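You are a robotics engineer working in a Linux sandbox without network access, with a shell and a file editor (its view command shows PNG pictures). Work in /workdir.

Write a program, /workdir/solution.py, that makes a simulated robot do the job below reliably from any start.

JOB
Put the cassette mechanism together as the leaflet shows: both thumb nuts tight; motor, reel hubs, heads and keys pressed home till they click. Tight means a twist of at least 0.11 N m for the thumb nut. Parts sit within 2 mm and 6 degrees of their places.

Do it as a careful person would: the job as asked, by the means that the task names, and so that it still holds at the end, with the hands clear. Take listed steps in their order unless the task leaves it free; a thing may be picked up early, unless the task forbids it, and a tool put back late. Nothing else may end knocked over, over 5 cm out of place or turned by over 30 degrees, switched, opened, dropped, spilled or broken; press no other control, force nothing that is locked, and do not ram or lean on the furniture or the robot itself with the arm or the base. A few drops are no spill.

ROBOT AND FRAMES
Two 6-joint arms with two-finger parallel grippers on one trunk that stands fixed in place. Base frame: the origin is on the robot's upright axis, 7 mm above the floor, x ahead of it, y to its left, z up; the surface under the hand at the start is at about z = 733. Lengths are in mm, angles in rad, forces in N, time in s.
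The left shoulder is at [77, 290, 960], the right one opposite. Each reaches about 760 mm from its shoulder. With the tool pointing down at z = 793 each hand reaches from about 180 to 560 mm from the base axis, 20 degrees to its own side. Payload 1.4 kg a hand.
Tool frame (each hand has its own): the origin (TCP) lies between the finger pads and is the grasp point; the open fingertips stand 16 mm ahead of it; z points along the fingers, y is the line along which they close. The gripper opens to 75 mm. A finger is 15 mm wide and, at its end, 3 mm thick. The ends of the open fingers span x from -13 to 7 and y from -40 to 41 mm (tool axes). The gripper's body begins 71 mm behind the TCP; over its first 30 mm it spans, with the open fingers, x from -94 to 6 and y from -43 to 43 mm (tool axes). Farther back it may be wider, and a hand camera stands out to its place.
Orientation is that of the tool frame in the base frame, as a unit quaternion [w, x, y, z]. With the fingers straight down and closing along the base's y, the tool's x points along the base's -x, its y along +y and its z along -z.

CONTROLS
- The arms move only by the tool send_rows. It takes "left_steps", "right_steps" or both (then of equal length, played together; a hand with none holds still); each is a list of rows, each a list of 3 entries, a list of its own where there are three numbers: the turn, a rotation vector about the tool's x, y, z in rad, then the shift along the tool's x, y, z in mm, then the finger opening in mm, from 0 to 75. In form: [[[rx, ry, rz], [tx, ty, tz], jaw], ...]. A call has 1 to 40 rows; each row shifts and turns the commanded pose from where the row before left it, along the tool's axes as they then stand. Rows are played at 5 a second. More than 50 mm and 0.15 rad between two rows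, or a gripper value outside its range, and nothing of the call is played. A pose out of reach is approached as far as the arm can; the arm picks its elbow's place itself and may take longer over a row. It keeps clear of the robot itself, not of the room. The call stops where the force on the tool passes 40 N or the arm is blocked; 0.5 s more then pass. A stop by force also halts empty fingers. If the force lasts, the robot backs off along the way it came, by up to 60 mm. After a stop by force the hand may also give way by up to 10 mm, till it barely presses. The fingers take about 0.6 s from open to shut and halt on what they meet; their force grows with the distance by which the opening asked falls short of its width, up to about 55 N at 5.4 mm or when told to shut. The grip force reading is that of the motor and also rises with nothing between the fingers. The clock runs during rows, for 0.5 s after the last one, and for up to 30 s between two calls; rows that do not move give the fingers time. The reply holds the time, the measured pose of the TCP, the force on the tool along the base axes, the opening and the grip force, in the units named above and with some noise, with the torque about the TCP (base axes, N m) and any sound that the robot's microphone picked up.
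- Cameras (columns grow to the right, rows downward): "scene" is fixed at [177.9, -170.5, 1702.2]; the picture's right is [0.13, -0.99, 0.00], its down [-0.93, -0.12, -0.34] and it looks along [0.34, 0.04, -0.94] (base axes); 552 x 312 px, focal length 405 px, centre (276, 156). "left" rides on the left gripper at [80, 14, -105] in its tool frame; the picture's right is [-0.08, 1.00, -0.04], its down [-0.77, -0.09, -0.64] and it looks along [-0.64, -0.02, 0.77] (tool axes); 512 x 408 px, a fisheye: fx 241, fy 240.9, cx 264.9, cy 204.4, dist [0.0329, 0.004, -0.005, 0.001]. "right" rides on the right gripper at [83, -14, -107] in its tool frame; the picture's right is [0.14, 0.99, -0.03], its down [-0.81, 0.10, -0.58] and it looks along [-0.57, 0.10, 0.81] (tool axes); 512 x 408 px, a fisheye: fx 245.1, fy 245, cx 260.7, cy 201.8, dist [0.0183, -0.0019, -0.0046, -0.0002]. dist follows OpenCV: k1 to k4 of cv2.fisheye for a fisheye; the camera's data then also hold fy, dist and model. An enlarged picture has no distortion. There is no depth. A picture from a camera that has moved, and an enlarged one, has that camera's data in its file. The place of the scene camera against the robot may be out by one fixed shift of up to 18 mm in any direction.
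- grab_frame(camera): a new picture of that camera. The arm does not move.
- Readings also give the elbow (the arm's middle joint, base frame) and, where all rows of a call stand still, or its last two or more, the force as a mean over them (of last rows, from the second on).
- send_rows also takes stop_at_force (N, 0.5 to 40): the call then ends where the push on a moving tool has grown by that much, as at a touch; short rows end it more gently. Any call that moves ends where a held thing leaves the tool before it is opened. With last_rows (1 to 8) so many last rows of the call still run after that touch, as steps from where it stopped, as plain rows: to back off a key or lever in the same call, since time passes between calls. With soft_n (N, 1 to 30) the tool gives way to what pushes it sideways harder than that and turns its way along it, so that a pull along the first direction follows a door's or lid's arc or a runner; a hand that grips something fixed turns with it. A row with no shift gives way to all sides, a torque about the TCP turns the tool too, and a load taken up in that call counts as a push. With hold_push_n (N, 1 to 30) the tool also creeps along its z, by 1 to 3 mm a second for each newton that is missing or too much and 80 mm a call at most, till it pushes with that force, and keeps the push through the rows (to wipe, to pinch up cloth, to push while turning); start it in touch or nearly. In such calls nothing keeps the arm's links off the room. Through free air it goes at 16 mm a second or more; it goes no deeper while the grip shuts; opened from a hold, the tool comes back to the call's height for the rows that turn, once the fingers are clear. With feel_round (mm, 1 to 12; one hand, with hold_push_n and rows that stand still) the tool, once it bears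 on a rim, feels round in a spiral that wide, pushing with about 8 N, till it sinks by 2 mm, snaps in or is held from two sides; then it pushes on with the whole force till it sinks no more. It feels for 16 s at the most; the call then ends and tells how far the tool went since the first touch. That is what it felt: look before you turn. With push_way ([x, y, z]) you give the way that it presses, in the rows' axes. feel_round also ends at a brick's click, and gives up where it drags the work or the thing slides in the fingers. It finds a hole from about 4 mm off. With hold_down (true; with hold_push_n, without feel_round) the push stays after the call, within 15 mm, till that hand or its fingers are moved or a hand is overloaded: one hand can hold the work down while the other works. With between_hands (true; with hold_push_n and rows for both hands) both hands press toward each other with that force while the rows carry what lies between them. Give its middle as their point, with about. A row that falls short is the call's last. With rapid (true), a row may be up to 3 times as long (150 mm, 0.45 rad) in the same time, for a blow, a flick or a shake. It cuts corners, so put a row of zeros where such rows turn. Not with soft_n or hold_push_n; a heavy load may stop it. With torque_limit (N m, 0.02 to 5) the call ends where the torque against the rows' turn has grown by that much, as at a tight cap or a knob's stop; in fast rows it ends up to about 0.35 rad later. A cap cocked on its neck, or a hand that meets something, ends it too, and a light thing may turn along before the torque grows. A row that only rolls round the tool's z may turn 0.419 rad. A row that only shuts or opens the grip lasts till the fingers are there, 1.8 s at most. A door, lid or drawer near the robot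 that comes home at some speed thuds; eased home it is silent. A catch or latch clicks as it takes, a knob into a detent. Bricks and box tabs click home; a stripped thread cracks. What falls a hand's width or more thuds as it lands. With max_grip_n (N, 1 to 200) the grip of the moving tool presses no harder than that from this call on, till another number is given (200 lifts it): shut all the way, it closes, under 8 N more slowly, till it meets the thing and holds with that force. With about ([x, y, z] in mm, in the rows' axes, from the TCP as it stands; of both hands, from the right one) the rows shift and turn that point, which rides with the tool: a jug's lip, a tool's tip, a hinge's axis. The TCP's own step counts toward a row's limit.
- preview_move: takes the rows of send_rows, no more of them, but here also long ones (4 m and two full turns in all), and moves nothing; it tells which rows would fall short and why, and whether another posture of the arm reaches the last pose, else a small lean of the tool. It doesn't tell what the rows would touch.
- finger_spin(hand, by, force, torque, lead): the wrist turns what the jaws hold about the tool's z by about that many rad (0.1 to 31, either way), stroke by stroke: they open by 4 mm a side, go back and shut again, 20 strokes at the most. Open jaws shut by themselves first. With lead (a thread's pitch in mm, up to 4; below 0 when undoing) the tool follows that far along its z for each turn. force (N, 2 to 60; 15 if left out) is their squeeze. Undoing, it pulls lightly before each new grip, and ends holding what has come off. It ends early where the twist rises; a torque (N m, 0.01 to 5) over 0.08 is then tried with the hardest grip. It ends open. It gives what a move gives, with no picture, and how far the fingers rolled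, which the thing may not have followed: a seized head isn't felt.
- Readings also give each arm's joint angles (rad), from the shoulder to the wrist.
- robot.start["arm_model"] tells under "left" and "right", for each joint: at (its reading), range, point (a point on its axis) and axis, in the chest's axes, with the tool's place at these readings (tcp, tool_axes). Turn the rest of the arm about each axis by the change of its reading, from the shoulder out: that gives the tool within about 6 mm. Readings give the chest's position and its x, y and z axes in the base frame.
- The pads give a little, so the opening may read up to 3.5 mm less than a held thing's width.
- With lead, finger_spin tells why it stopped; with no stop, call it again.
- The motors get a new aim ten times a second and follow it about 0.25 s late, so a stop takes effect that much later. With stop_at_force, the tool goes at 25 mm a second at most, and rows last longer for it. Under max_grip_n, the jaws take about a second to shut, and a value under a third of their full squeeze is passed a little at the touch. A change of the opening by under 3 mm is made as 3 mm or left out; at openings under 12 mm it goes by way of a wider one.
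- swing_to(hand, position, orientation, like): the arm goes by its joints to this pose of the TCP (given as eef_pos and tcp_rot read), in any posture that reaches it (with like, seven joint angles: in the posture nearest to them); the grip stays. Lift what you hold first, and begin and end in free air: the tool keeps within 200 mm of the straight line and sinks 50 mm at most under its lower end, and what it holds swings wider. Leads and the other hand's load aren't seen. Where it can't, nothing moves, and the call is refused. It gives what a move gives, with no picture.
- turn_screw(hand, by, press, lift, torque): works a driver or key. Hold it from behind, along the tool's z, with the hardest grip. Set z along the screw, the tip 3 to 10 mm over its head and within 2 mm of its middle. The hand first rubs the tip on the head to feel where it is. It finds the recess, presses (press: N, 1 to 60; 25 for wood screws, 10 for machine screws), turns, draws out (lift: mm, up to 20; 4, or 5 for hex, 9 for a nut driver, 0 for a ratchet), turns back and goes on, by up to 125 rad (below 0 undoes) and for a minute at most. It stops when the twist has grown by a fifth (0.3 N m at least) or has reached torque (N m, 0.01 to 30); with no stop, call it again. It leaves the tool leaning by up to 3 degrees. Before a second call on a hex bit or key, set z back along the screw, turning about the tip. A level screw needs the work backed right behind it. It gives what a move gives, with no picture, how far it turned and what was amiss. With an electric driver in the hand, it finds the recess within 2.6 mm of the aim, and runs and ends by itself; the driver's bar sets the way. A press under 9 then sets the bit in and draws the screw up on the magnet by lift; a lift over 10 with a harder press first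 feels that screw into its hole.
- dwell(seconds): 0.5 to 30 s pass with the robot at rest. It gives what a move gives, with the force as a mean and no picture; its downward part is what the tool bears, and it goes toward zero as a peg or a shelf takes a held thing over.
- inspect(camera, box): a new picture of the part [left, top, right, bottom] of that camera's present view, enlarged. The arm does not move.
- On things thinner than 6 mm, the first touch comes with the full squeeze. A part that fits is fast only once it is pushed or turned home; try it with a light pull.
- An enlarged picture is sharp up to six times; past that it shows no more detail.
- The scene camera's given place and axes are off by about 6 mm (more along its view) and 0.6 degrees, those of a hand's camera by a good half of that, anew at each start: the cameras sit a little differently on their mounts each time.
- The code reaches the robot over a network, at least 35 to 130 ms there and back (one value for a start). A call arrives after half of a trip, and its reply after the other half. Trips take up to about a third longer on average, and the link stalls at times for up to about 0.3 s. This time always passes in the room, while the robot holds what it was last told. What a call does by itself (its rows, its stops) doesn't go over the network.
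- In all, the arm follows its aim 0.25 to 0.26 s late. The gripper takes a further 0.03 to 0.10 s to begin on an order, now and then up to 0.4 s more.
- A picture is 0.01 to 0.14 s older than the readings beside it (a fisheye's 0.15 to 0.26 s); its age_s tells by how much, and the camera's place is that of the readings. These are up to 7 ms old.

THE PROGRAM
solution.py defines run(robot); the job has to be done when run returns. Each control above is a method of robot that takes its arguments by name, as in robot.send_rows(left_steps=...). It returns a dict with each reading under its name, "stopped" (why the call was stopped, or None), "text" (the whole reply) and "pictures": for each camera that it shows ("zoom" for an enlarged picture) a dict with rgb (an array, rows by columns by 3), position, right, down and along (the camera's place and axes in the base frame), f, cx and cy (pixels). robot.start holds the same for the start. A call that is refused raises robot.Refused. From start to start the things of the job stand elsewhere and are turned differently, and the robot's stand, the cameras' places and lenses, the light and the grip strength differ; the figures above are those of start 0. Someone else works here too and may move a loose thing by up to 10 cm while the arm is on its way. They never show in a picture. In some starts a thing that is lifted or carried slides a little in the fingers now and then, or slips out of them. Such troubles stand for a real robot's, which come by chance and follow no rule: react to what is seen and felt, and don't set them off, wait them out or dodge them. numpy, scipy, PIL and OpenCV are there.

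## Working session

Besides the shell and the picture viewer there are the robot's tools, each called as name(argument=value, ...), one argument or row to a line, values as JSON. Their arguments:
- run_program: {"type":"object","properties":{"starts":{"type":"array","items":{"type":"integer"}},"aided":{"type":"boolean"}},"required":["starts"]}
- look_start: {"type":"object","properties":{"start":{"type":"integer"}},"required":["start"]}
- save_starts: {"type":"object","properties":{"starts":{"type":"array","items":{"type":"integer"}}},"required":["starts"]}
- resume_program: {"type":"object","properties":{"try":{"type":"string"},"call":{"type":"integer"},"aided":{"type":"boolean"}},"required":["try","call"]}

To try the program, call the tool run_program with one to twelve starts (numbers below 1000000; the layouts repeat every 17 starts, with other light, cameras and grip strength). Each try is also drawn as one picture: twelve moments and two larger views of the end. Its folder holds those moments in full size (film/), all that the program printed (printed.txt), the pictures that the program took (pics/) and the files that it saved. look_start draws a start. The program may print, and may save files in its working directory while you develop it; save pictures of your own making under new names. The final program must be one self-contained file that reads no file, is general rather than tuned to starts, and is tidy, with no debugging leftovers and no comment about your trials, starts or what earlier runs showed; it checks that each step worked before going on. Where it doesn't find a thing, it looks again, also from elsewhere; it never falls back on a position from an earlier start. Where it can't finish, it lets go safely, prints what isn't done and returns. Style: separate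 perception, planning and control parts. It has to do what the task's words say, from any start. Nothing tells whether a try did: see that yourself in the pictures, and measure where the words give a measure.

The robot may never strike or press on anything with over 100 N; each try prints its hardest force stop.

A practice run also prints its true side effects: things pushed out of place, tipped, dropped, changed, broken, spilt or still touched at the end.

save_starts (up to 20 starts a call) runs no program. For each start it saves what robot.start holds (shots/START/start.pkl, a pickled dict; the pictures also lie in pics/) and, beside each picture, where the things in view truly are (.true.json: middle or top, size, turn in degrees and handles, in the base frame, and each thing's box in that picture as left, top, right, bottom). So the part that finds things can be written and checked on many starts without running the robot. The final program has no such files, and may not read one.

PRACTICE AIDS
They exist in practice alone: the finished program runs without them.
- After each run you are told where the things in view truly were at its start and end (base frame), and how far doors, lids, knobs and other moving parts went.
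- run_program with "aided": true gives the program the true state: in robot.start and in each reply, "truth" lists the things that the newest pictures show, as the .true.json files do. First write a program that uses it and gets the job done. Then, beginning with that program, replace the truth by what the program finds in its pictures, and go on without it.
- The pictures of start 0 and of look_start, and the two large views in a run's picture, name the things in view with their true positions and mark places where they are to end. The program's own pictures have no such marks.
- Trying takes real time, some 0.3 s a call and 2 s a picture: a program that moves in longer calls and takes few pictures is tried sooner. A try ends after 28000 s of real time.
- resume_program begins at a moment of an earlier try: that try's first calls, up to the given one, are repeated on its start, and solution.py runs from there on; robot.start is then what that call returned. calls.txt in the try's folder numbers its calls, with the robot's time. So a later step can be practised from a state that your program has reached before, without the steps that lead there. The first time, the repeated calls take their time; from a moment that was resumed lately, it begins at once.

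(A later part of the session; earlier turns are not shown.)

```bash
cd /workdir && ls && wc -l src/*.py
```

```text
__pycache__
data
exp
fallback_038.py
pics
runs
shots
solution.py
src
start0
tools
    90 src/s10_geometry.py
    67 src/s15_kinematics.py
   136 src/s20_shapes.py
   327 src/s30_things.py
   239 src/s40_fitting.py
   104 src/s45_calibration.py
   145 src/s50_looking.py
   201 src/s55_parts.py
   451 src/s60_planning.py
   145 src/s70_arm.py
   253 src/s80_station.py
   330 src/s85_handling.py
   142 src/s90_job.py
  2630 total
```

```bash
cd /workdir && cat src/s90*.py && cat exp/dbg.py exp/e16.py && cat tools/mk.sh
```

```text
# =====================================================================================
# THE JOB
# =====================================================================================


class Step:
    """The work of getting a part into one seat and making it fast there."""

    def __init__(self, station, seat):
        self.station, self.bench, self.seat = station, station.bench, seat
        self.handling, self.fetched = None, False
        self.searches = self.replans = self.fastenings = self.mishaps = 0

    @property
    def seated(self):
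        return next((part for part in self.bench.parts if part.seat is self.seat), None)

    def complete(self):
        """Work on till the part is seen to be home, trying again after setbacks."""
        for _ in range(24):
            try:
                if not self.seated:
                    self._carry(self._locate())
                elif self._is_home(self.seated):
                    self.seated.home = True
                    return
                else:
                    self._fasten(self.seated)
            except Setback as setback:
                print(f"{self.seat.kind}: {setback}; trying again")
                self._recover(setback)
        raise Setback(f"the {self.seat.kind} couldn't be fitted")

    def _locate(self):
        """A loose part for the seat that is known for sure."""
        station, name, near = self.station, self.seat.kind, None
        for _ in range(8):
            known = [part for part in self.bench.parts if part.kind.name == name]
            part = max((part for part in known if not part.seat), key=lambda part: part.likeness, default=None)
            if part is None:
                self.searches += 1
                station.search([name] * (len(known) + 1), 20 * (self.searches < 6), near)
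            elif part.likeness > 0.7:
                return part
            else:
                near, part = part.middle, station.look_again(part)
                if part and part.kind.name == name and part.sure:
                    return part
        raise Setback(f"no {name} was found")

    def _plan(self, part):
        carry = plan_carry(self.station.room(part), part, self.seat, may_fetch=not self.fetched)
        if carry is None:
            part.doubt()
            raise Setback(f"the {part.kind.name} can't be reached")
        return carry

    def _carry(self, part):
        """Take a loose part to its seat, or to a stop on its way."""
        carry = self._plan(part)
        handling = self.handling = Handling(self.station, part, carry)
        if handling.hover() > 5 + 4 * self.replans:  # it has been moved, or the arm errs that much out there
            part.doubt()
            self.replans += 1
        else:
            self.replans = 0
            handling.straddle()
            handling.grip()
            handling.lift()
            if carry.release is None:
                return handling.insert(self.seat)
            handling.set_down(carry.release)
            self.fetched = True
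        self.handling = None

    def _fasten(self, part):
        """Take hold of the part in its seat, and turn it tight or press it home."""
        hold = part.kind.hold
        carry, stroke = plan_turning(self.station.room(part), part.kind, part.frame) if hold == "thread" else (self._plan(part), 0)
        if carry is None:
            raise Setback(f"the {part.kind.name} can't be turned")
        handling = self.handling = Handling(self.station, part, carry)
        handling.hover()
        handling.straddle()
        if hold == "thread":
            handling.tighten(stroke)
        else:
            handling.grip()
            handling.wiggle(6, 0.2)
            handling.press(34 if hold == "click" else 10)
            handling.let_go()
            if hold == "click" and not part.fast:
                self.bench.mishaps.append((carry.hand, handling.goal, 2))
        self.fastenings += 1

    def _is_home(self, part):
        """Whether the part has clicked, or else is seen to be all the way down and is tight where it should."""
        hold, handling, self.handling = part.kind.hold, self.handling, None
        proud = handling and handling.check()
        if hold == "click" and part.fast:
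            return True
        if proud is None:
            proud = self.station.check(part)
        if hold == "click":  # its click may have gone unheard
            return self.fastenings > 3 and proud < 0.25 * self.fastenings
        if hold == "thread":
            return part.fast and proud < 2.5 + self.fastenings
        return proud < 1.6 + 0.2 * self.fastenings

    def _recover(self, setback):
        """Get the hand free after a setback; after a few, look whether the board has slid."""
        handling, self.handling = self.handling, None
        if handling:
            self.mishaps += 1
            self.bench.mishaps.append((handling.arm.hand, handling.goal, 8 if isinstance(setback, Halted) else 2))
            for attempt in range(5):
                with contextlib.suppress(Setback):
                    handling.break_off(on_the_spot=attempt > 2)
                    if self.mishaps % 3 == 0:
                        self.station.refind_chassis()
                    break
            if not handling.part.seat:
                handling.part.doubt()


def run(robot):
    station, left = Station(robot), None
    try:
        station.get_bearings()
        left = places = seats(station.read_leaflet(), station.bench.scale)
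        station.search([seat.kind for seat in places], 16)
        for count in itertools.count():
            Step(station, left[0]).complete()
            print(f"{left[0].kind}: fitted")
            left = [seat for seat in places if not any(part.home and part.seat is seat for part in station.bench.parts)]
            if not left:
                break
            if count > 2 * len(places):
                raise Setback("parts keep coming loose")
    except (Setback, robot.Refused) as trouble:
        print(f"Stopped: {trouble}. Not done: {', '.join(seat.kind for seat in left) if left else 'all parts'}.")
    station.withdraw()
import pickle, time, os, traceback, glob
np.set_printoptions(precision=2,suppress=True,linewidth=170)
LIMIT=5000; _print=print; SEATS=[]; START=int((os.getcwd().split('start')+['-1'])[1])
def print(*a,**k):
    with open('log.txt','a') as f: _print(*a,file=f)
class Spy:
    def __init__(s,robot):
        s.robot=robot; s.start=robot.start; s.Refused=robot.Refused; s.n=0; s.truth={}; s.r=robot.start; s.note(robot.start); s.verbose=False
    def note(s,r):
        for t in r.get('truth') or []:
            L=s.truth.setdefault(t['name'],[])
            L[:]=[u for u in L if np.linalg.norm(np.subtract(u['centre'],t['centre']))>6 and t['name'] in('reel gear','thumb nut','reel hub')]+[t]
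        if 'truth' in r: s.fresh=r['truth']
    def __getattr__(s,name):
        def call(**k):
            if os.path.exists('/workdir/STOP') or os.path.exists('STOP') or s.r.get('time',0)>LIMIT: raise RuntimeError('stopped by me')
            s.n+=1; r=getattr(s.robot,name)(**k); s.note(r)
            if 'time' in r:
                s.r=r
                odd=[l for l in r['text'].split('\n') if not l.startswith(('left_','left joints','right_','right joints','time','chest','head','stops so far'))]
                if odd or r['stopped']: print(f'   #{s.n} REPLY',r['stopped'],odd)
            return r
        return call
def overlay(view,items,name):
    im=view.rgb[...,::-1].copy()
    for k,(m,T) in enumerate(items):
        px=np.round(outline(view,m,T)[1]).astype(int); im[px[:,1],px[:,0]]=[(255,0,255),(255,255,0),(0,0,255)][k%3]
    os.makedirs('ov',exist_ok=True); cv2.putText(im,f'{SPY.n} {name}',(3,14),0,.5,(0,255,255),1); cv2.imwrite(f'ov/{SPY.n:04d}_{name.split()[0]}.jpg',im,[1,93])
def st(a,b): return step_between(a,b)/[DEG,DEG,DEG,1,1,1]
def say(*a): print(f"#{SPY.n} t={SPY.r.get('time',0):.0f} cpu={time.process_time():.0f}",*a,flush=True)
def state(S):
    c=S.calibration; b=S.bench
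    return dict(mounts=c.given_mounts,errors=c.errors,chassis=c.chassis,scale=c.scale,leaflet=tuple(b.leaflet),frame=b.frame,
      parts=[(p.kind.name,p.frame,p.seat and tuple(p.seat),p.likeness) for p in b.parts],lens={h:k.lens for h,k in S.cameras.items()},
      arms={h:(a.command,a.play,a.opening) for h,a in S.arms.items()},at_work=S.at_work,truth=SPY.truth)
TN={'motor':'drive motor'}
def truth_off(name,mid):
    L=SPY.truth.get(TN.get(name,name+' cap'*('key' in name)),[])
    if not L: return None
    t=min(L,key=lambda t:np.linalg.norm(mid-t['centre'])); return mid-t['centre'],t['tilt']
def keep(name,**k):
    os.makedirs('dump',exist_ok=True)
    for a,v in k.items():
        if isinstance(v,View): k[a]=dict(png=cv2.imencode('.png',v.rgb)[1],f=v.focal,cx=v.centre[0]+.5,cy=v.centre[1]+.5,frame=v.frame,width=getattr(v,'width',75),tool=getattr(v,'tool',None))
    pickle.dump(k,open(f'dump/{SPY.n:04d}_{name}.pkl','wb'))
def wrap_fn(name):
    def deco(f):
        old=globals()[name]; globals()[name]=lambda *a,**k: f(old,*a,**k)
    return deco
def wrap_m(cls,name):
    def deco(f):
        old=getattr(cls,name); setattr(cls,name,lambda *a,**k: f(old,*a,**k))
    return deco
@wrap_m(Camera,'view')
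def _(old,s,*a):
    v=old(s,*a); v.width=s.arm.width; v.tool=s.arm.tool; return v
@wrap_fn('unexplained_spots')
def _(old,v,b):
    NT[0]+=1
    if NT[0]>40: raise RuntimeError('too many tiles')
    sp=old(v,b); w=copy.copy(v); w.rgb=v.rgb.copy()
    for k,p in enumerate(v.project(sp).astype(int)): cv2.circle(w.rgb,tuple(map(int,p)),14,(255,0,0),1); cv2.putText(w.rgb,str(k),(int(p[0])+12,int(p[1])-8),0,.4,(255,0,0),1)
    overlay(w,[],'tile'); keep('tile',view=v,parts=[(p.kind.name,p.frame) for p in b.parts]); say('tile',len(sp)); return sp
@wrap_fn('recognise')
def _(old,v,b,spot,kinds,*a):
    if not kinds: return None
    p=old(v,b,spot,kinds,*a)
    if p or kinds[0].name!='deck plate':
        keep('spot',view=v,spot=spot,kinds=[k.name for k in kinds],parts=[(q.kind.name,q.frame) for q in b.parts],got=p and (p.kind.name,p.frame))
        sup=p and round(p.likeness,2)
        overlay(v,[(p.kind.model,p.frame)] if p else [],f'spot {p and p.kind.name} {sup}')
        say('  spot',spot.round(),*((p.kind.name,sup,'up',p.frame[2,:3],truth_off(p.kind.name,p.middle)) if p else ()))
    return p
def save(S,order,name='state'):
    os.makedirs('st',exist_ok=True); pickle.dump(dict(state(S),order=order,calls=SPY.n),open(f'st/{SPY.n:04d}_{name}.pkl' if name!='state' else 'state.pkl','wb'))
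def load(robot):
    """resume: pick the saved state whose readings match"""
    import glob
    for f in sorted(glob.glob('/workdir/runs/*/st/*.pkl'),reverse=True):
        d=pickle.load(open(f,'rb'))
        if abs(d['time']-robot.start['time'])<.3 and all(np.abs(np.subtract(d['pos'][h],robot.start[h+'_eef_pos'])).max()<.5 for h in SIDES): break
    else:
        f=[f for f in sorted(glob.glob(f'/workdir/runs/{FROM}_start{START}/st/*.pkl')) if pickle.load(open(f,'rb'))['time']<robot.start['time']][-1]; d=pickle.load(open(f,'rb')); d['arms']=None
    print('resumed',f); robot.start['pictures']=d['lens']; S=Station(robot); c=S.calibration
    c.given_mounts,c.errors,c.chassis,c.scale=d['mounts'],d['errors'],d['frame'],d['scale']; S.set_bench(leaflet=Fit(*d['leaflet'])); b=S.bench
    seats(d['order'],b.scale)
    for n,f,s,l in d['parts']: b.parts.append(Part(b.kinds[n],f,l)); b.parts[-1].seat=s and min((q for q in SEATS if q.kind==n),key=lambda q:np.linalg.norm(q.place-s[1])); b.parts[-1].fast=d['fast'][len(b.parts)-1] if 'fast' in d else bool(s)
    for h,a in S.arms.items(): a.command,a.play,a.opening=d['arms'][h] if d['arms'] else (a.joints,a.play,a.width)
    S.at_work=d['at_work']; SPY.n=d['calls']; SPY.truth=d['truth']
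    return S,d['order']
_state=state
def state(S): 
    d=dict(_state(S),fast=[p.fast for p in S.bench.parts],time=SPY.r['time'],pos={h:SPY.r[h+'_eef_pos'] for h in SIDES})
    d['lens']={h:dict(l,rgb=np.broadcast_to(np.uint8(0),l['rgb'].shape)[...,:0]) for h,l in d['lens'].items()}; return d
for _n in ('refind_lying','refind_held'):
    @wrap_fn(_n)
    def _(old,v,k,T,*a,_n=_n):
        r=old(v,k,T,*a); overlay(v,[(k.plain,r.frame),v.screens[0][:2]],f'{_n[7:]} {k.name} {r.support:.2f}'); keep(_n,view=v,kind=k.name,guess=T,got=r.frame)
        d=r.frame[:3,3]-T[:3,3]
        if 'lying' in _n or np.abs(st(T,r.frame)).max()>.4: say('  ',_n[7:],round(r.support,2),(d@v.tool[:3,:3]).round(1),(rotvec(r.frame@inv(T))@v.tool[:3,:3]/DEG).round())
        return r
@wrap_m(Handling,'_see_seat')
def _(old,s,close,place):
    c0=s.chassis; F=[]; f0=globals()['fit']
    def spy(*a,**k): r=f0(*a,**k); F.append((a[0],r)); return r
    globals()['fit']=spy
    try: off=old(s,close,place)
    finally:
        globals()['fit']=f0
        if F and len(F[-1][0])>1: overlay(F[-1][0][1],[(s.bench.chassis,F[-1][1].frame)],f'seat {F[-1][1].support:.2f}')
    keep('seat',view=F[-1][0][0],kind=s.part.kind.name,seat=s.chassis@place,got=s.part.frame,chassis=s.chassis,wide=F[-1][0][1]); cam=inv(s.chassis@place)@s.camera.frame; a=heading(cam[:3,3]); 
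    say('   seat',round(F[-1][1].support,2),'ch',st(c0@place,s.chassis@place)[3:].round(1),'OFF',rot(-a*EZ)@off[:3,3],(rotvec(off)/DEG).round(1)); return off
@wrap_m(Arm,'descend')
def _(old,s,T,*a):
    r=old(s,T,*a); (a[0]==15 and np.abs(s.tool-T).max()<4) or say('   desc'+'FREE'*bool(a[0]==15),(s.tool[:3,3]-T[:3,3]).round(1),'Fz',s.force[2]); return r
@wrap_m(Arm,'sink')
def _(old,s,*a):
    T=s.tool; old(s,*a); say('   sink',(s.tool[:3,3]-T[:3,3]).round(1),'F',s.force)
@wrap_m(Handling,'wiggle')
def _(old,s,*a):
    T=s.arm.tool; old(s,*a); say('   wiggle',a[0],(s.arm.tool[:3,3]-T[:3,3]).round(1),'F',s.arm.force)
@wrap_m(Arm,'set_fingers')
def _(old,s,o,**k):
    T=s.tool; old(s,o,**k); say('   fingers',round(o,1),'->',s.width,(s.tool[:3,3]-T[:3,3]).round(1))
@wrap_m(Arm,'pushing')
def _(old,s,p,f,*a):
    if -f[2]%4==2 and -f[2]>10: say('   push',-f[2],'tool',s.tool[:3,3],'F',s.force)
    return old(s,p,f,*a)
@wrap_m(CarryPlanner,'plan')
def _(old,s,T,*a):
    r=old(s,T,*a); say('PLAN',s.kind.name,T[:3,3],r and (r.hand,round(r.width,1),round(r.opening,1),'cost',round(r.cost,1),'tilt',round(np.arccos(-(T@r.grasp)[2,2])/DEG*(1 if (T@r.grasp)[2,0]<0 else -1)),None if r.release is None else (r.release[:3,3].round(),round(np.arccos(-r.release[2,2])/DEG)))); return r
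@wrap_m(Handling,'check')
def _(old,s):
    r=old(s); say('   CHECK proud',r and round(r,2),'fast',s.part.fast,'truth',[t['centre'] for t in getattr(SPY,'fresh',[]) if t['name'].startswith(TN.get(s.part.kind.name,s.part.kind.name))]); return r
@wrap_m(Arm,'turn_against')
def _(old,s,*a):
    T=s.tool; r=old(s,*a); say('   turn',r,round(-rotvec(s.tool@inv(T))[2]/DEG),'F',s.force,'Mz',SPY.r[s.hand+'_wrist_torque'][2],'z',round(s.tool[2,3],1)); return r
@wrap_m(FetchPlanner,'plan')
def _(old,s,*a):
    r=old(s,*a); say('FETCH',r and (r.hand,round(r.width,1),round(r.cost,1),r.grounded,Rotation.from_matrix((s.part.frame@r.grasp)[:3,:3]@TOOL_DOWN).as_euler('ZXY',True).round())); return r
@wrap_m(Station,'check')
def _(old,s,p):
    r=old(s,p); say('   FARCHECK',r); return r
@wrap_m(Handling,'lift')
def _(old,s):
    say('   nearness 0 grip',SPY.r[s.arm.hand+'_finger_force']); old(s)
@wrap_m(Step,'complete')
def _(old,s):
    k=[q is s.seat for q in SEATS].index(True)
    if not glob.glob('st/*'): save(s.station,ORDER); save(s.station,ORDER,'survey')
    say('=====',k,s.seat.kind); old(s); save(s.station,ORDER,f'seat{k}')
@wrap_m(Step,'_plan')
def _(old,s,p):
    save(s.station,ORDER,'plan'); return old(s,p)
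ORDER=[]
@wrap_fn('seats')
def _(old,order,scale):
    ORDER[:]=order; SEATS[:]=old(order,scale); say('order',order,scale); return list(SEATS)
def begin(robot):
    global SPY
    SPY=Spy(robot)
    if robot.start['time']>1: return load(SPY)
    S=Station(SPY); S.get_bearings(); c=S.calibration; say(c.chassis[:3,3],c.scale)
    order=S.read_leaflet(); say(order); SEATS[:]=seats(order,S.bench.scale); names=[s.kind for s in SEATS]
    S.search(names,16); say('surveyed; missing',S.missing(names))
    for h in list(S.at_work): S.step_aside(h)
    save(S,order); save(S,order,'survey'); return S,order
@wrap_fn('find_leaflet')
def _(old,vs,b):
    r=old(vs,b); say('leaflet',round(r.support,2),round(r.count),round(r.scale,3),st(b.frame,r.frame)); keep('leaf',view=vs[-1],frame=b.frame,scale=b.scale)
    overlay(vs[-1],[(Model(leaflet_solids(),3).scaled(r.scale),r.frame)],'leaf'); return r
MAXFAIL=12; NF=[0]; NT=[0]
@wrap_m(Step,'_recover')
def _(old,s,*a):
    NF[0]+=1
    if NF[0]>MAXFAIL or s.mishaps>=7 or s.searches>2: raise RuntimeError('too many setbacks')
    old(s,*a)
@wrap_m(Step,'_carry')
def _(old,s,p):
    s.carries=getattr(s,'carries',0)+1
    if s.carries>11: raise RuntimeError('too many carries')
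    old(s,p)
_run=run
def run(robot):
    global SPY
    try:
        if robot.start['time']<1:
            SPY=Spy(robot); _run(SPY)
        else:
            S,order=begin(robot)
            try:
                for s in SEATS:
                    if not any(p.seat is s and (p.fast or p.kind.hold=='loose') for p in S.bench.parts): Step(S,s).complete()
            except Setback as e: print('Stopped',e)
            S.withdraw()
    except Exception: say(traceback.format_exc())
    say('END'); _print(*[l.strip()[:150] for l in open('log.txt') if 'trying again' in l or 'Stopped' in l or 'Error' in l or 'END' in l][-8:],sep='\n')
#!/bin/bash
cd /workdir; cat src/s*.py "$@" > solution.py; python3 -m py_compile solution.py; date
```

```bash
cd /workdir && cat src/s70*.py src/s80*.py
```

```text
# =====================================================================================
# CONTROL: one arm
# =====================================================================================


class Setback(Exception):
    """A step didn't go as planned; it may be tried again."""


class Halted(Setback):
    """The robot ended a move early."""


class Unseen(Setback):
    """Something couldn't be made out in a picture."""


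def read_tool(reply, hand):
    w, x, y, z = reply[f"{hand}_tcp_rot"]
    return pose(Rotation.from_quat([x, y, z, w]).as_matrix(), reply[f"{hand}_eef_pos"])


class Arm:
    """Drives an arm by its joints. They stick, slip and give, so moves are trimmed by how the last ones
    ended, and pushes go through their springs."""

    LAG = DEG * np.array([0.13, 0.42, 0.25, 0.15, 0.27, 0.23])  # how far friction keeps a joint behind
    TRAIL = 3.5  # and the tool, as it goes up or down
    STIFFNESS = np.array([80, 80, 80, 10, 10, 10.0])  # N m a radian

    def __init__(self, robot, hand, calibration, hear):
        self.robot, self.hand, self.calibration, self.hear = robot, hand, calibration, hear
        self.opening, self.play = 75.0, np.zeros(6)
        self._read(robot.start)
        self.command = self.joints

    def _read(self, reply):
        self.read_tool = read_tool(reply, self.hand)
        self.joints = backward(self.hand, self.read_tool)
        self.width = reply[f"{self.hand}_gripper_width"]
        self.force = np.array(reply[f"{self.hand}_contact_force"])

    @property
    def posture(self):
        return Posture(self.joints, self.play)

    @property
    def tool(self):
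        return self.calibration.tool(self.hand, self.posture)

    @property
    def aim(self):
        """Where the command would have the tool."""
        return self.calibration.tool(self.hand, Posture(self.command, 0.0))

    def joints_for(self, tool):
        return self.calibration.motor_joints(self.hand, tool)

    def _rows(self, target):
        """Rows that take the command to these joints."""
        for count in itertools.count(1):
            frames = forward(self.hand, np.linspace(self.command, target, count + 1))
            steps = np.array([step_between(a, b) for a, b in zip(frames, frames[1:])])
            if np.linalg.norm(steps[:, :3], axis=1).max() < 0.145 and np.linalg.norm(steps[:, 3:], axis=1).max() < 45:
                self.play = np.clip(self.play + (target - self.command) / (self.LAG + 0.1 * DEG), -1, 1)
                self.command = target
                return [[step[:3].tolist(), step[3:].tolist(), float(self.opening)] for step in steps]

    def follow(self, postures, **options):
        """Command these joints one after the other."""
        rows = [row for posture in postures for row in self._rows(posture)]
        for k in range(0, len(rows), 40):
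            reply = self.robot.send_rows(**{f"{self.hand}_steps": rows[k:k + 40]}, **options)
            self._read(reply)
            for sound in ("snap", "click", "pop"):
                if sound in reply["text"]:
                    self.hear(sound, apply(self.tool, (0, 0, 12)))
            if reply["stopped"] or "out of reach" in reply["text"]:
                self.command = self.joints
                raise Halted(f"the {self.hand} arm was stopped: {reply['stopped'] or 'out of reach'}")

    def go(self, postures):
        """Follow the postures and come to rest."""
        self.follow([*postures, postures[-1]])

    def turn_against(self, postures, torque):
        """Follow the postures till the twist on the tool has grown by that much (N m); tell whether it has."""
        try:
            self.follow([*postures, postures[-1]], torque_limit=torque)
        except Halted as stop:
            if "torque grew" not in str(stop):
                raise
            return True
        return False

    def line(self, start, end, pace=3.0):
        """Commands that lead straight from one tool frame to another."""
        step = step_between(start, end)
        shares = np.linspace(0, 1, 2 + int(np.linalg.norm(step[3:]) / pace))[1:]
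        return self.joints_for(np.array([nudge(start, share * step) for share in shares]))

    def descend(self, tool, height, share=0.5, most=2.5):
        """Go up to a height over a frame, come straight down to it and trim; tell whether the tool got down.
        On the way the first joint comes from one side, which takes up its play."""
        top = shift(0, 0, height + self.TRAIL) @ tool
        down = self.line(top, shift(0, 0, -self.TRAIL) @ tool)
        down[:3, 0] += DEG * np.array([0.55, 0.35, 0.15])
        self.go([*self.line(self.aim, top, 20), self.joints_for(top), *down])
        self.trim(tool, share, most)
        return self.tool[2, 3] < tool[2, 3] + 4

    def trim(self, tool, share, most=2.5):
        """Take a share of how far the tool is off a frame to be an error of all commands.
        What goes beyond the most (mm) is put down to a touch."""
        limit = most * np.repeat((0.005, 1), 3)
        reached = nudge(tool, np.clip(step_between(tool, self.tool), -limit, limit))
        self.command = self.command + share * (self.joints_for(reached) - self.joints_for(tool))

    def sink(self, depth):
        self.go(self.line(self.aim, shift(0, 0, -depth) @ self.aim))

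    def rise(self, height):
        top = shift(0, 0, height) @ self.tool
        for _ in range(4):
            self.go(self.line(self.aim, shift(0, 0, self.TRAIL) @ top, 6))
            if self.tool[2, 3] > top[2, 3] - 8:
                break
            self.trim(top, 0.8, 20)

    def relax(self):
        """Stop pressing on whatever the tool touches."""
        self.go([(self.command + self.joints) / 2, self.joints])

    def pushing(self, point, force):
        """The change of command that presses on a point with a force (N)."""
        to_read = self.read_tool @ inv(self.tool)
        torques = to_read[:3, :3] @ force / 1000 @ jacobian(self.hand, self.joints, apply(to_read, point))[3:]
        return torques * (1 / self.STIFFNESS + self.calibration.errors[self.hand][1]) + self.LAG * np.tanh(
            torques / (self.STIFFNESS * self.LAG))

    def set_fingers(self, opening):
        self.opening = min(opening, 75.0)
        self.follow([self.command] * 2)


# =====================================================================================
# CONTROL: moving about the bench and looking round
# =====================================================================================


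def raised_posture(hand, place, yaw):
    side = SIDES[hand]
    return backward(hand, pose(rot(side * yaw * EZ) @ rot(-0.45 * EY) @ TOOL_DOWN, np.multiply(place, (1, side, 1))))


class Station:
    """The two arms with their cameras at the bench. One arm works at a time, while the other waits aside."""

    OVERVIEW = {hand: raised_posture(hand, (330, 330, 1040), -0.35) for hand in SIDES}
    ASIDE = {hand: raised_posture(hand, (290, 450, 1040), 0.3) for hand in SIDES}

    def __init__(self, robot):
        start = robot.start
        self.calibration = Calibration({hand: inv(read_tool(start, hand)) @ camera_frame(start["pictures"][hand])
                                        for hand in SIDES})
        self.arms = {hand: Arm(robot, hand, self.calibration, self._hear) for hand in SIDES}
        self.cameras = {hand: Camera(robot, arm) for hand, arm in self.arms.items()}
        self.at_work = set(SIDES)
        self.bench = self.lookouts = None

    def _hear(self, sound, fingertips):
        """A part snaps as it goes home, and pops if it comes loose again: the nearest one that could."""
        loose = sound == "pop"
        parts = [part for part in (self.bench.parts if self.bench else [])
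                 if part.kind.hold == "click" and part.fast == loose and np.linalg.norm(part.middle - fingertips) < 45]
        if parts:
            part = min(parts, key=lambda part: np.linalg.norm((part.middle - fingertips)[:2]))
            part.fast, part.home = not loose, False

    def room(self, without=None):
        return Room(self.bench, self.calibration, without)

    def travel(self, hand, goal, held=None):
        """Go to a posture by a clear route."""
        for other in self.at_work - {hand}:
            self.step_aside(other)
        self.at_work.add(hand)
        self._go(hand, goal, held)

    def step_aside(self, hand):
        self._go(hand, self.ASIDE[hand])
        self.at_work.discard(hand)

    def _go(self, hand, goal, held=None):
        arm = self.arms[hand]
        load = apply(inv(arm.tool) @ held.frame, held.kind.plain.corners[::3]) if held else ()
        route = self.room(held).route(hand, arm.joints, goal, arm.opening, load)
        if route is None:
            raise Setback(f"the {hand} arm has no clear way")
        arm.go(route + [goal])

    def set_bench(self, behind=None, leaflet=None):
        """Take the bench to be where the calibration has it; an unseen leaflet is taken to stand close behind."""
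        self.bench = Bench(self.calibration.chassis, self.calibration.scale, leaflet)
        if leaflet is None:
            self.bench.leaflet = Fit(leaflet_frame(self.bench, behind), 0, 0, 0, None, 1.55)
        room = self.room()
        self.lookouts = {hand: Lookouts(hand, room) for hand in SIDES}

    def get_bearings(self):
        """Find the board, and learn the errors of both arms by looking at the chassis from many sides."""
        for hand, arm in self.arms.items():
            arm.go([self.OVERVIEW[hand]])
        self.calibration.chassis = find_board([camera.whole() for camera in self.cameras.values()])
        for hand, arm in self.arms.items():
            arm.go([self.ASIDE[hand]])
        self.at_work.clear()
        self.set_bench(behind=70)
        for hand in sorted(SIDES, key=lambda hand: np.linalg.norm(ARM_BASE[hand] - self.bench.frame[:3, 3])):
            self._calibrate(hand)

    def _calibrate(self, hand):
        arm, calibration = self.arms[hand], self.calibration
        visited, sightings, fingers = [], 0, 0
        while sightings < 9 or fingers < 2:
            if len(visited) > 18:
                raise Setback(f"the {hand} camera can't make out the chassis and its own fingers")
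            middle, lookouts = apply(calibration.chassis, CHASSIS_MIDDLE), self.lookouts[hand]
            costs = lookouts.costs(middle, (330, 260, 180)[sightings % 3], (0.75, 0.6)[sightings % 2])
            if visited:
                costs -= 2.5 * np.linalg.norm(lookouts.joints[:, None] - visited, axis=2).min(1)
            visited.append(lookouts.joints[costs.argmin()])
            arm.opening = 75 - 20 * (fingers == 1)
            self.travel(hand, visited[-1])
            if fingers < 2:
                fingers += self._sight_fingers(hand)
            view = self.cameras[hand].view(middle, 135 if sightings else 190)
            seen = find_chassis(view, self.bench.chassis.scaled(calibration.scale / self.bench.scale), calibration.chassis)
            if seen.support > 0.55 and seen.count > 120:
                calibration.add(hand, arm.posture, inv(view.frame) @ seen.frame)
                sightings += 1
                if sightings in (1, 3, 9):
                    calibration.solve()
                    self.set_bench(behind=115)

    def _sight_fingers(self, hand):
        arm = self.arms[hand]
        view = self.cameras[hand].view(apply(arm.tool, (0, 0, 0)), 25 + 0.6 * arm.width)
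        seen = find_fingers(view, arm.tool, arm.width)
        if seen.support > 0.6:
            doubt = np.linalg.inv(seen.information) + np.linalg.inv(stiffness(0.002, 0.15))
            self.calibration.finger_fits.append(
                (hand, inv(view.frame) @ seen.frame, np.linalg.cholesky(np.linalg.inv(doubt)).T))
        return seen.support > 0.6

    def views_of(self, point, radius, distance, normal=EZ):
        """Views of a point of a surface from one lookout after another, each from a new side."""
        eyes = []
        while True:
            options = []
            for hand in SIDES:
                lookouts = self.lookouts[hand]
                costs = lookouts.costs(point, distance, 0.65, normal) + 1.5 * (hand not in self.at_work)
                costs += 0.4 * np.abs(lookouts.joints - self.arms[hand].joints).max(1)
                for eye in eyes:
                    costs += 6 * np.exp(8 * (unit(lookouts.cameras[:, :3, 3] - point) @ unit(eye - point) - 1))
                options.append((costs.min(), hand, costs.argmin()))
            _, hand, best = min(options)
            self.arms[hand].opening = 75
            self.travel(hand, self.lookouts[hand].joints[best])
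            view = self.cameras[hand].view(point, radius)
            eyes.append(view.eye)
            yield view

    def read_leaflet(self):
        """Find the leaflet, and read from it in which order the keys go."""
        views, guess = [], leaflet_frame(self.bench, 170)
        for view in itertools.islice(self.views_of(apply(guess, (0, 150, 0)), 330, 480, guess[:3, 2]), 8):
            views = views[-1:] + [view]
            leaflet = find_leaflet(views, self.bench)
            if leaflet.support > 0.55 and leaflet.count > 200:
                break
        else:
            raise Setback("the leaflet wasn't found")
        self.set_bench(leaflet=leaflet)
        drawing = apply(leaflet.frame, leaflet.scale * Model(top_view_solids()).middle)
        orders = []
        for view in itertools.islice(self.views_of(drawing, 75, 280, leaflet.frame[:3, 2]), 8):
            order = read_key_order(view, leaflet)
            if order and order in orders:
                return order
            orders.append(order)
        raise Setback("the order of the keys couldn't be read from the leaflet")

    def missing(self, names):
        """Which of the parts named aren't known for sure."""
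        return Counter(names) - Counter(part.kind.name for part in self.bench.parts if part.sure)

    def search(self, names, looks, near=None):
        """Look over the bench, first near a point, till all the parts named are known or the looks are spent."""
        bench = self.bench
        grid = np.stack(np.meshgrid(np.arange(-540, 541, 24), np.arange(-264, 313, 24), [BOARD_TOP]), -1).reshape(-1, 3)
        cells = apply(bench.frame, bench.scale * (grid + np.r_[BOARD_MIDDLE, 0]))
        on_leaflet = apply(inv(bench.leaflet.frame), cells)
        cells = cells[bench.on_table(cells) & (cells[:, 0] > np.where(np.abs(cells[:, 1]) < 440, 150, 70))
                      & ((np.abs(on_leaflet[:, 0]) > LEAFLET_SIZE[0] / 2) | (on_leaflet[:, 2] > 0))]
        chance = np.exp(-np.maximum(bench.beyond_board(cells) - 50, 0) / 25)
        if near is not None:
            chance *= 0.02 + np.exp(-(np.linalg.norm(cells - near, axis=1) / 110) ** 2)
        covers, tried = {}, []
        for hand, lookouts in self.lookouts.items():
            distance, slope, off = lookouts.sight(cells)
            covers[hand] = ((distance < 350) & (off < 0.47)) * np.clip((slope - 0.5) / 0.25, 0, 1).astype(np.float32)
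        for look in range(looks):
            if not self.missing(names):
                return
            gains = {hand: covers[hand] @ chance * (1 if hand in self.at_work else 0.6) for hand in SIDES}
            hand = max(gains, key=lambda hand: gains[hand].max())
            camera, lookouts, best = self.cameras[hand], self.lookouts[hand], gains[hand].argmax()
            self.arms[hand].opening = 75
            self.travel(hand, lookouts.joints[best])
            view = camera.view(apply(camera.frame, 100 * Lookouts.BEST_SIGHT), 62)
            spots = unexplained_spots(view, bench)
            likely = (bench.beyond_board(spots) < 70 + 8 * look) & bench.on_table(spots)
            if near is None and look < 10:
                likely &= ~bench.on_chassis(spots)
            for spot in spots[likely & view.shows_well(spots)][:20]:
                if self.missing(names) and sum(np.linalg.norm(spot - other) < 12 for other in tried) < 2 + look // 5:
                    tried.append(spot)
                    self._identify(camera, view, spot, bench.kinds[names[0]] if len(set(names)) == 1 else None)
            chance *= 1 - 0.92 * covers[hand][best] * view.shows_well(cells)
            covers[hand][np.linalg.norm(lookouts.cameras[:, :3, 3] - view.eye, axis=1) < 70] *= 0.6

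    def _identify(self, camera, view, spot, lost):
        """Look closely at a spot of a wide view, and note the part that lies there."""
        bench = self.bench
        there = [part for part in bench.parts if not part.seat and part.kind.plain.hides(
            apply(inv(part.frame), view.eye), apply(inv(part.frame), [2 * spot - view.eye]), 2)[0]]
        if any(part.sure for part in there):
            return
        bench.parts = [part for part in bench.parts if part not in there]
        for large in (True, False):
            found = recognise(view if large else camera.view(spot, 42), bench, spot,
                              [kind for kind in bench.kinds.values() if kind.large == large], lost)
            others = [part for part in bench.parts if part.sure and part.kind.large <= large]
            if found and all(np.linalg.norm(found.middle - other.middle) > 10 for other in others):
                there.append(found)
                if found.likeness > 0.7:
                    break
        bench.parts += sorted(there, key=lambda part: part.likeness)[-1:]

    def look_again(self, part):
        """Look closely at where a part should lie, and note what lies there in its stead; that may be None."""
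        bench, found = self.bench, []
        bench.parts.remove(part)
        kinds = [kind for kind in bench.kinds.values() if kind.large == part.kind.large]
        for view in itertools.islice(self.views_of(part.middle, part.kind.model.radius + 25, 200), 3):
            seen = recognise(view, bench, part.middle, kinds, part.kind)
            if seen:
                seen.likeness += 0.15 * any(seen.agrees_with(other) for other in found)
                found.append(seen)
                if seen.likeness > 0.62:
                    break
        best = max(found, key=lambda part: part.likeness, default=None)
        bench.parts += [best] if best else []
        return best

    def check(self, part):
        """Look from a few sides how far a part stands proud of its place; if it isn't seen there, it counts as loose."""
        bench, radius = self.bench, part.kind.model.radius + 20
        self.refind_chassis()
        place = pose(part.frame[:3, :3], apply(bench.frame, part.seat.place))
        for view in itertools.islice(self.views_of(part.middle, radius, 200), 4):
            seen = refind_lying(view.among(bench.things(part, sure=True), part.middle, radius), part.kind, place)
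            proud = standing(view, part.kind, seen.frame, place, 4)
            if seen.support > 0.5 and proud is not None:
                return proud
        part.seat, part.fast = None, False
        part.doubt()
        raise Setback(f"the {part.kind.name} isn't in its seat")

    def refind_chassis(self):
        """Look whether the board has slid."""
        bench = self.bench
        middle = apply(bench.frame, CHASSIS_MIDDLE)
        for view in itertools.islice(self.views_of(middle, 135, 260), 3):
            view.screens += [(part.kind.plain, part.frame, 1.0) for part in bench.parts if part.seat]
            seen = find_chassis(view, bench.chassis, bench.frame)
            if seen.support > 0.55 and seen.count > 100:
                return bench.slide(seen.frame, 1)

    def withdraw(self):
        """Take both hands clear of the work."""
        for hand in sorted(self.at_work):
            with contextlib.suppress(Setback):
                self.step_aside(hand)
```

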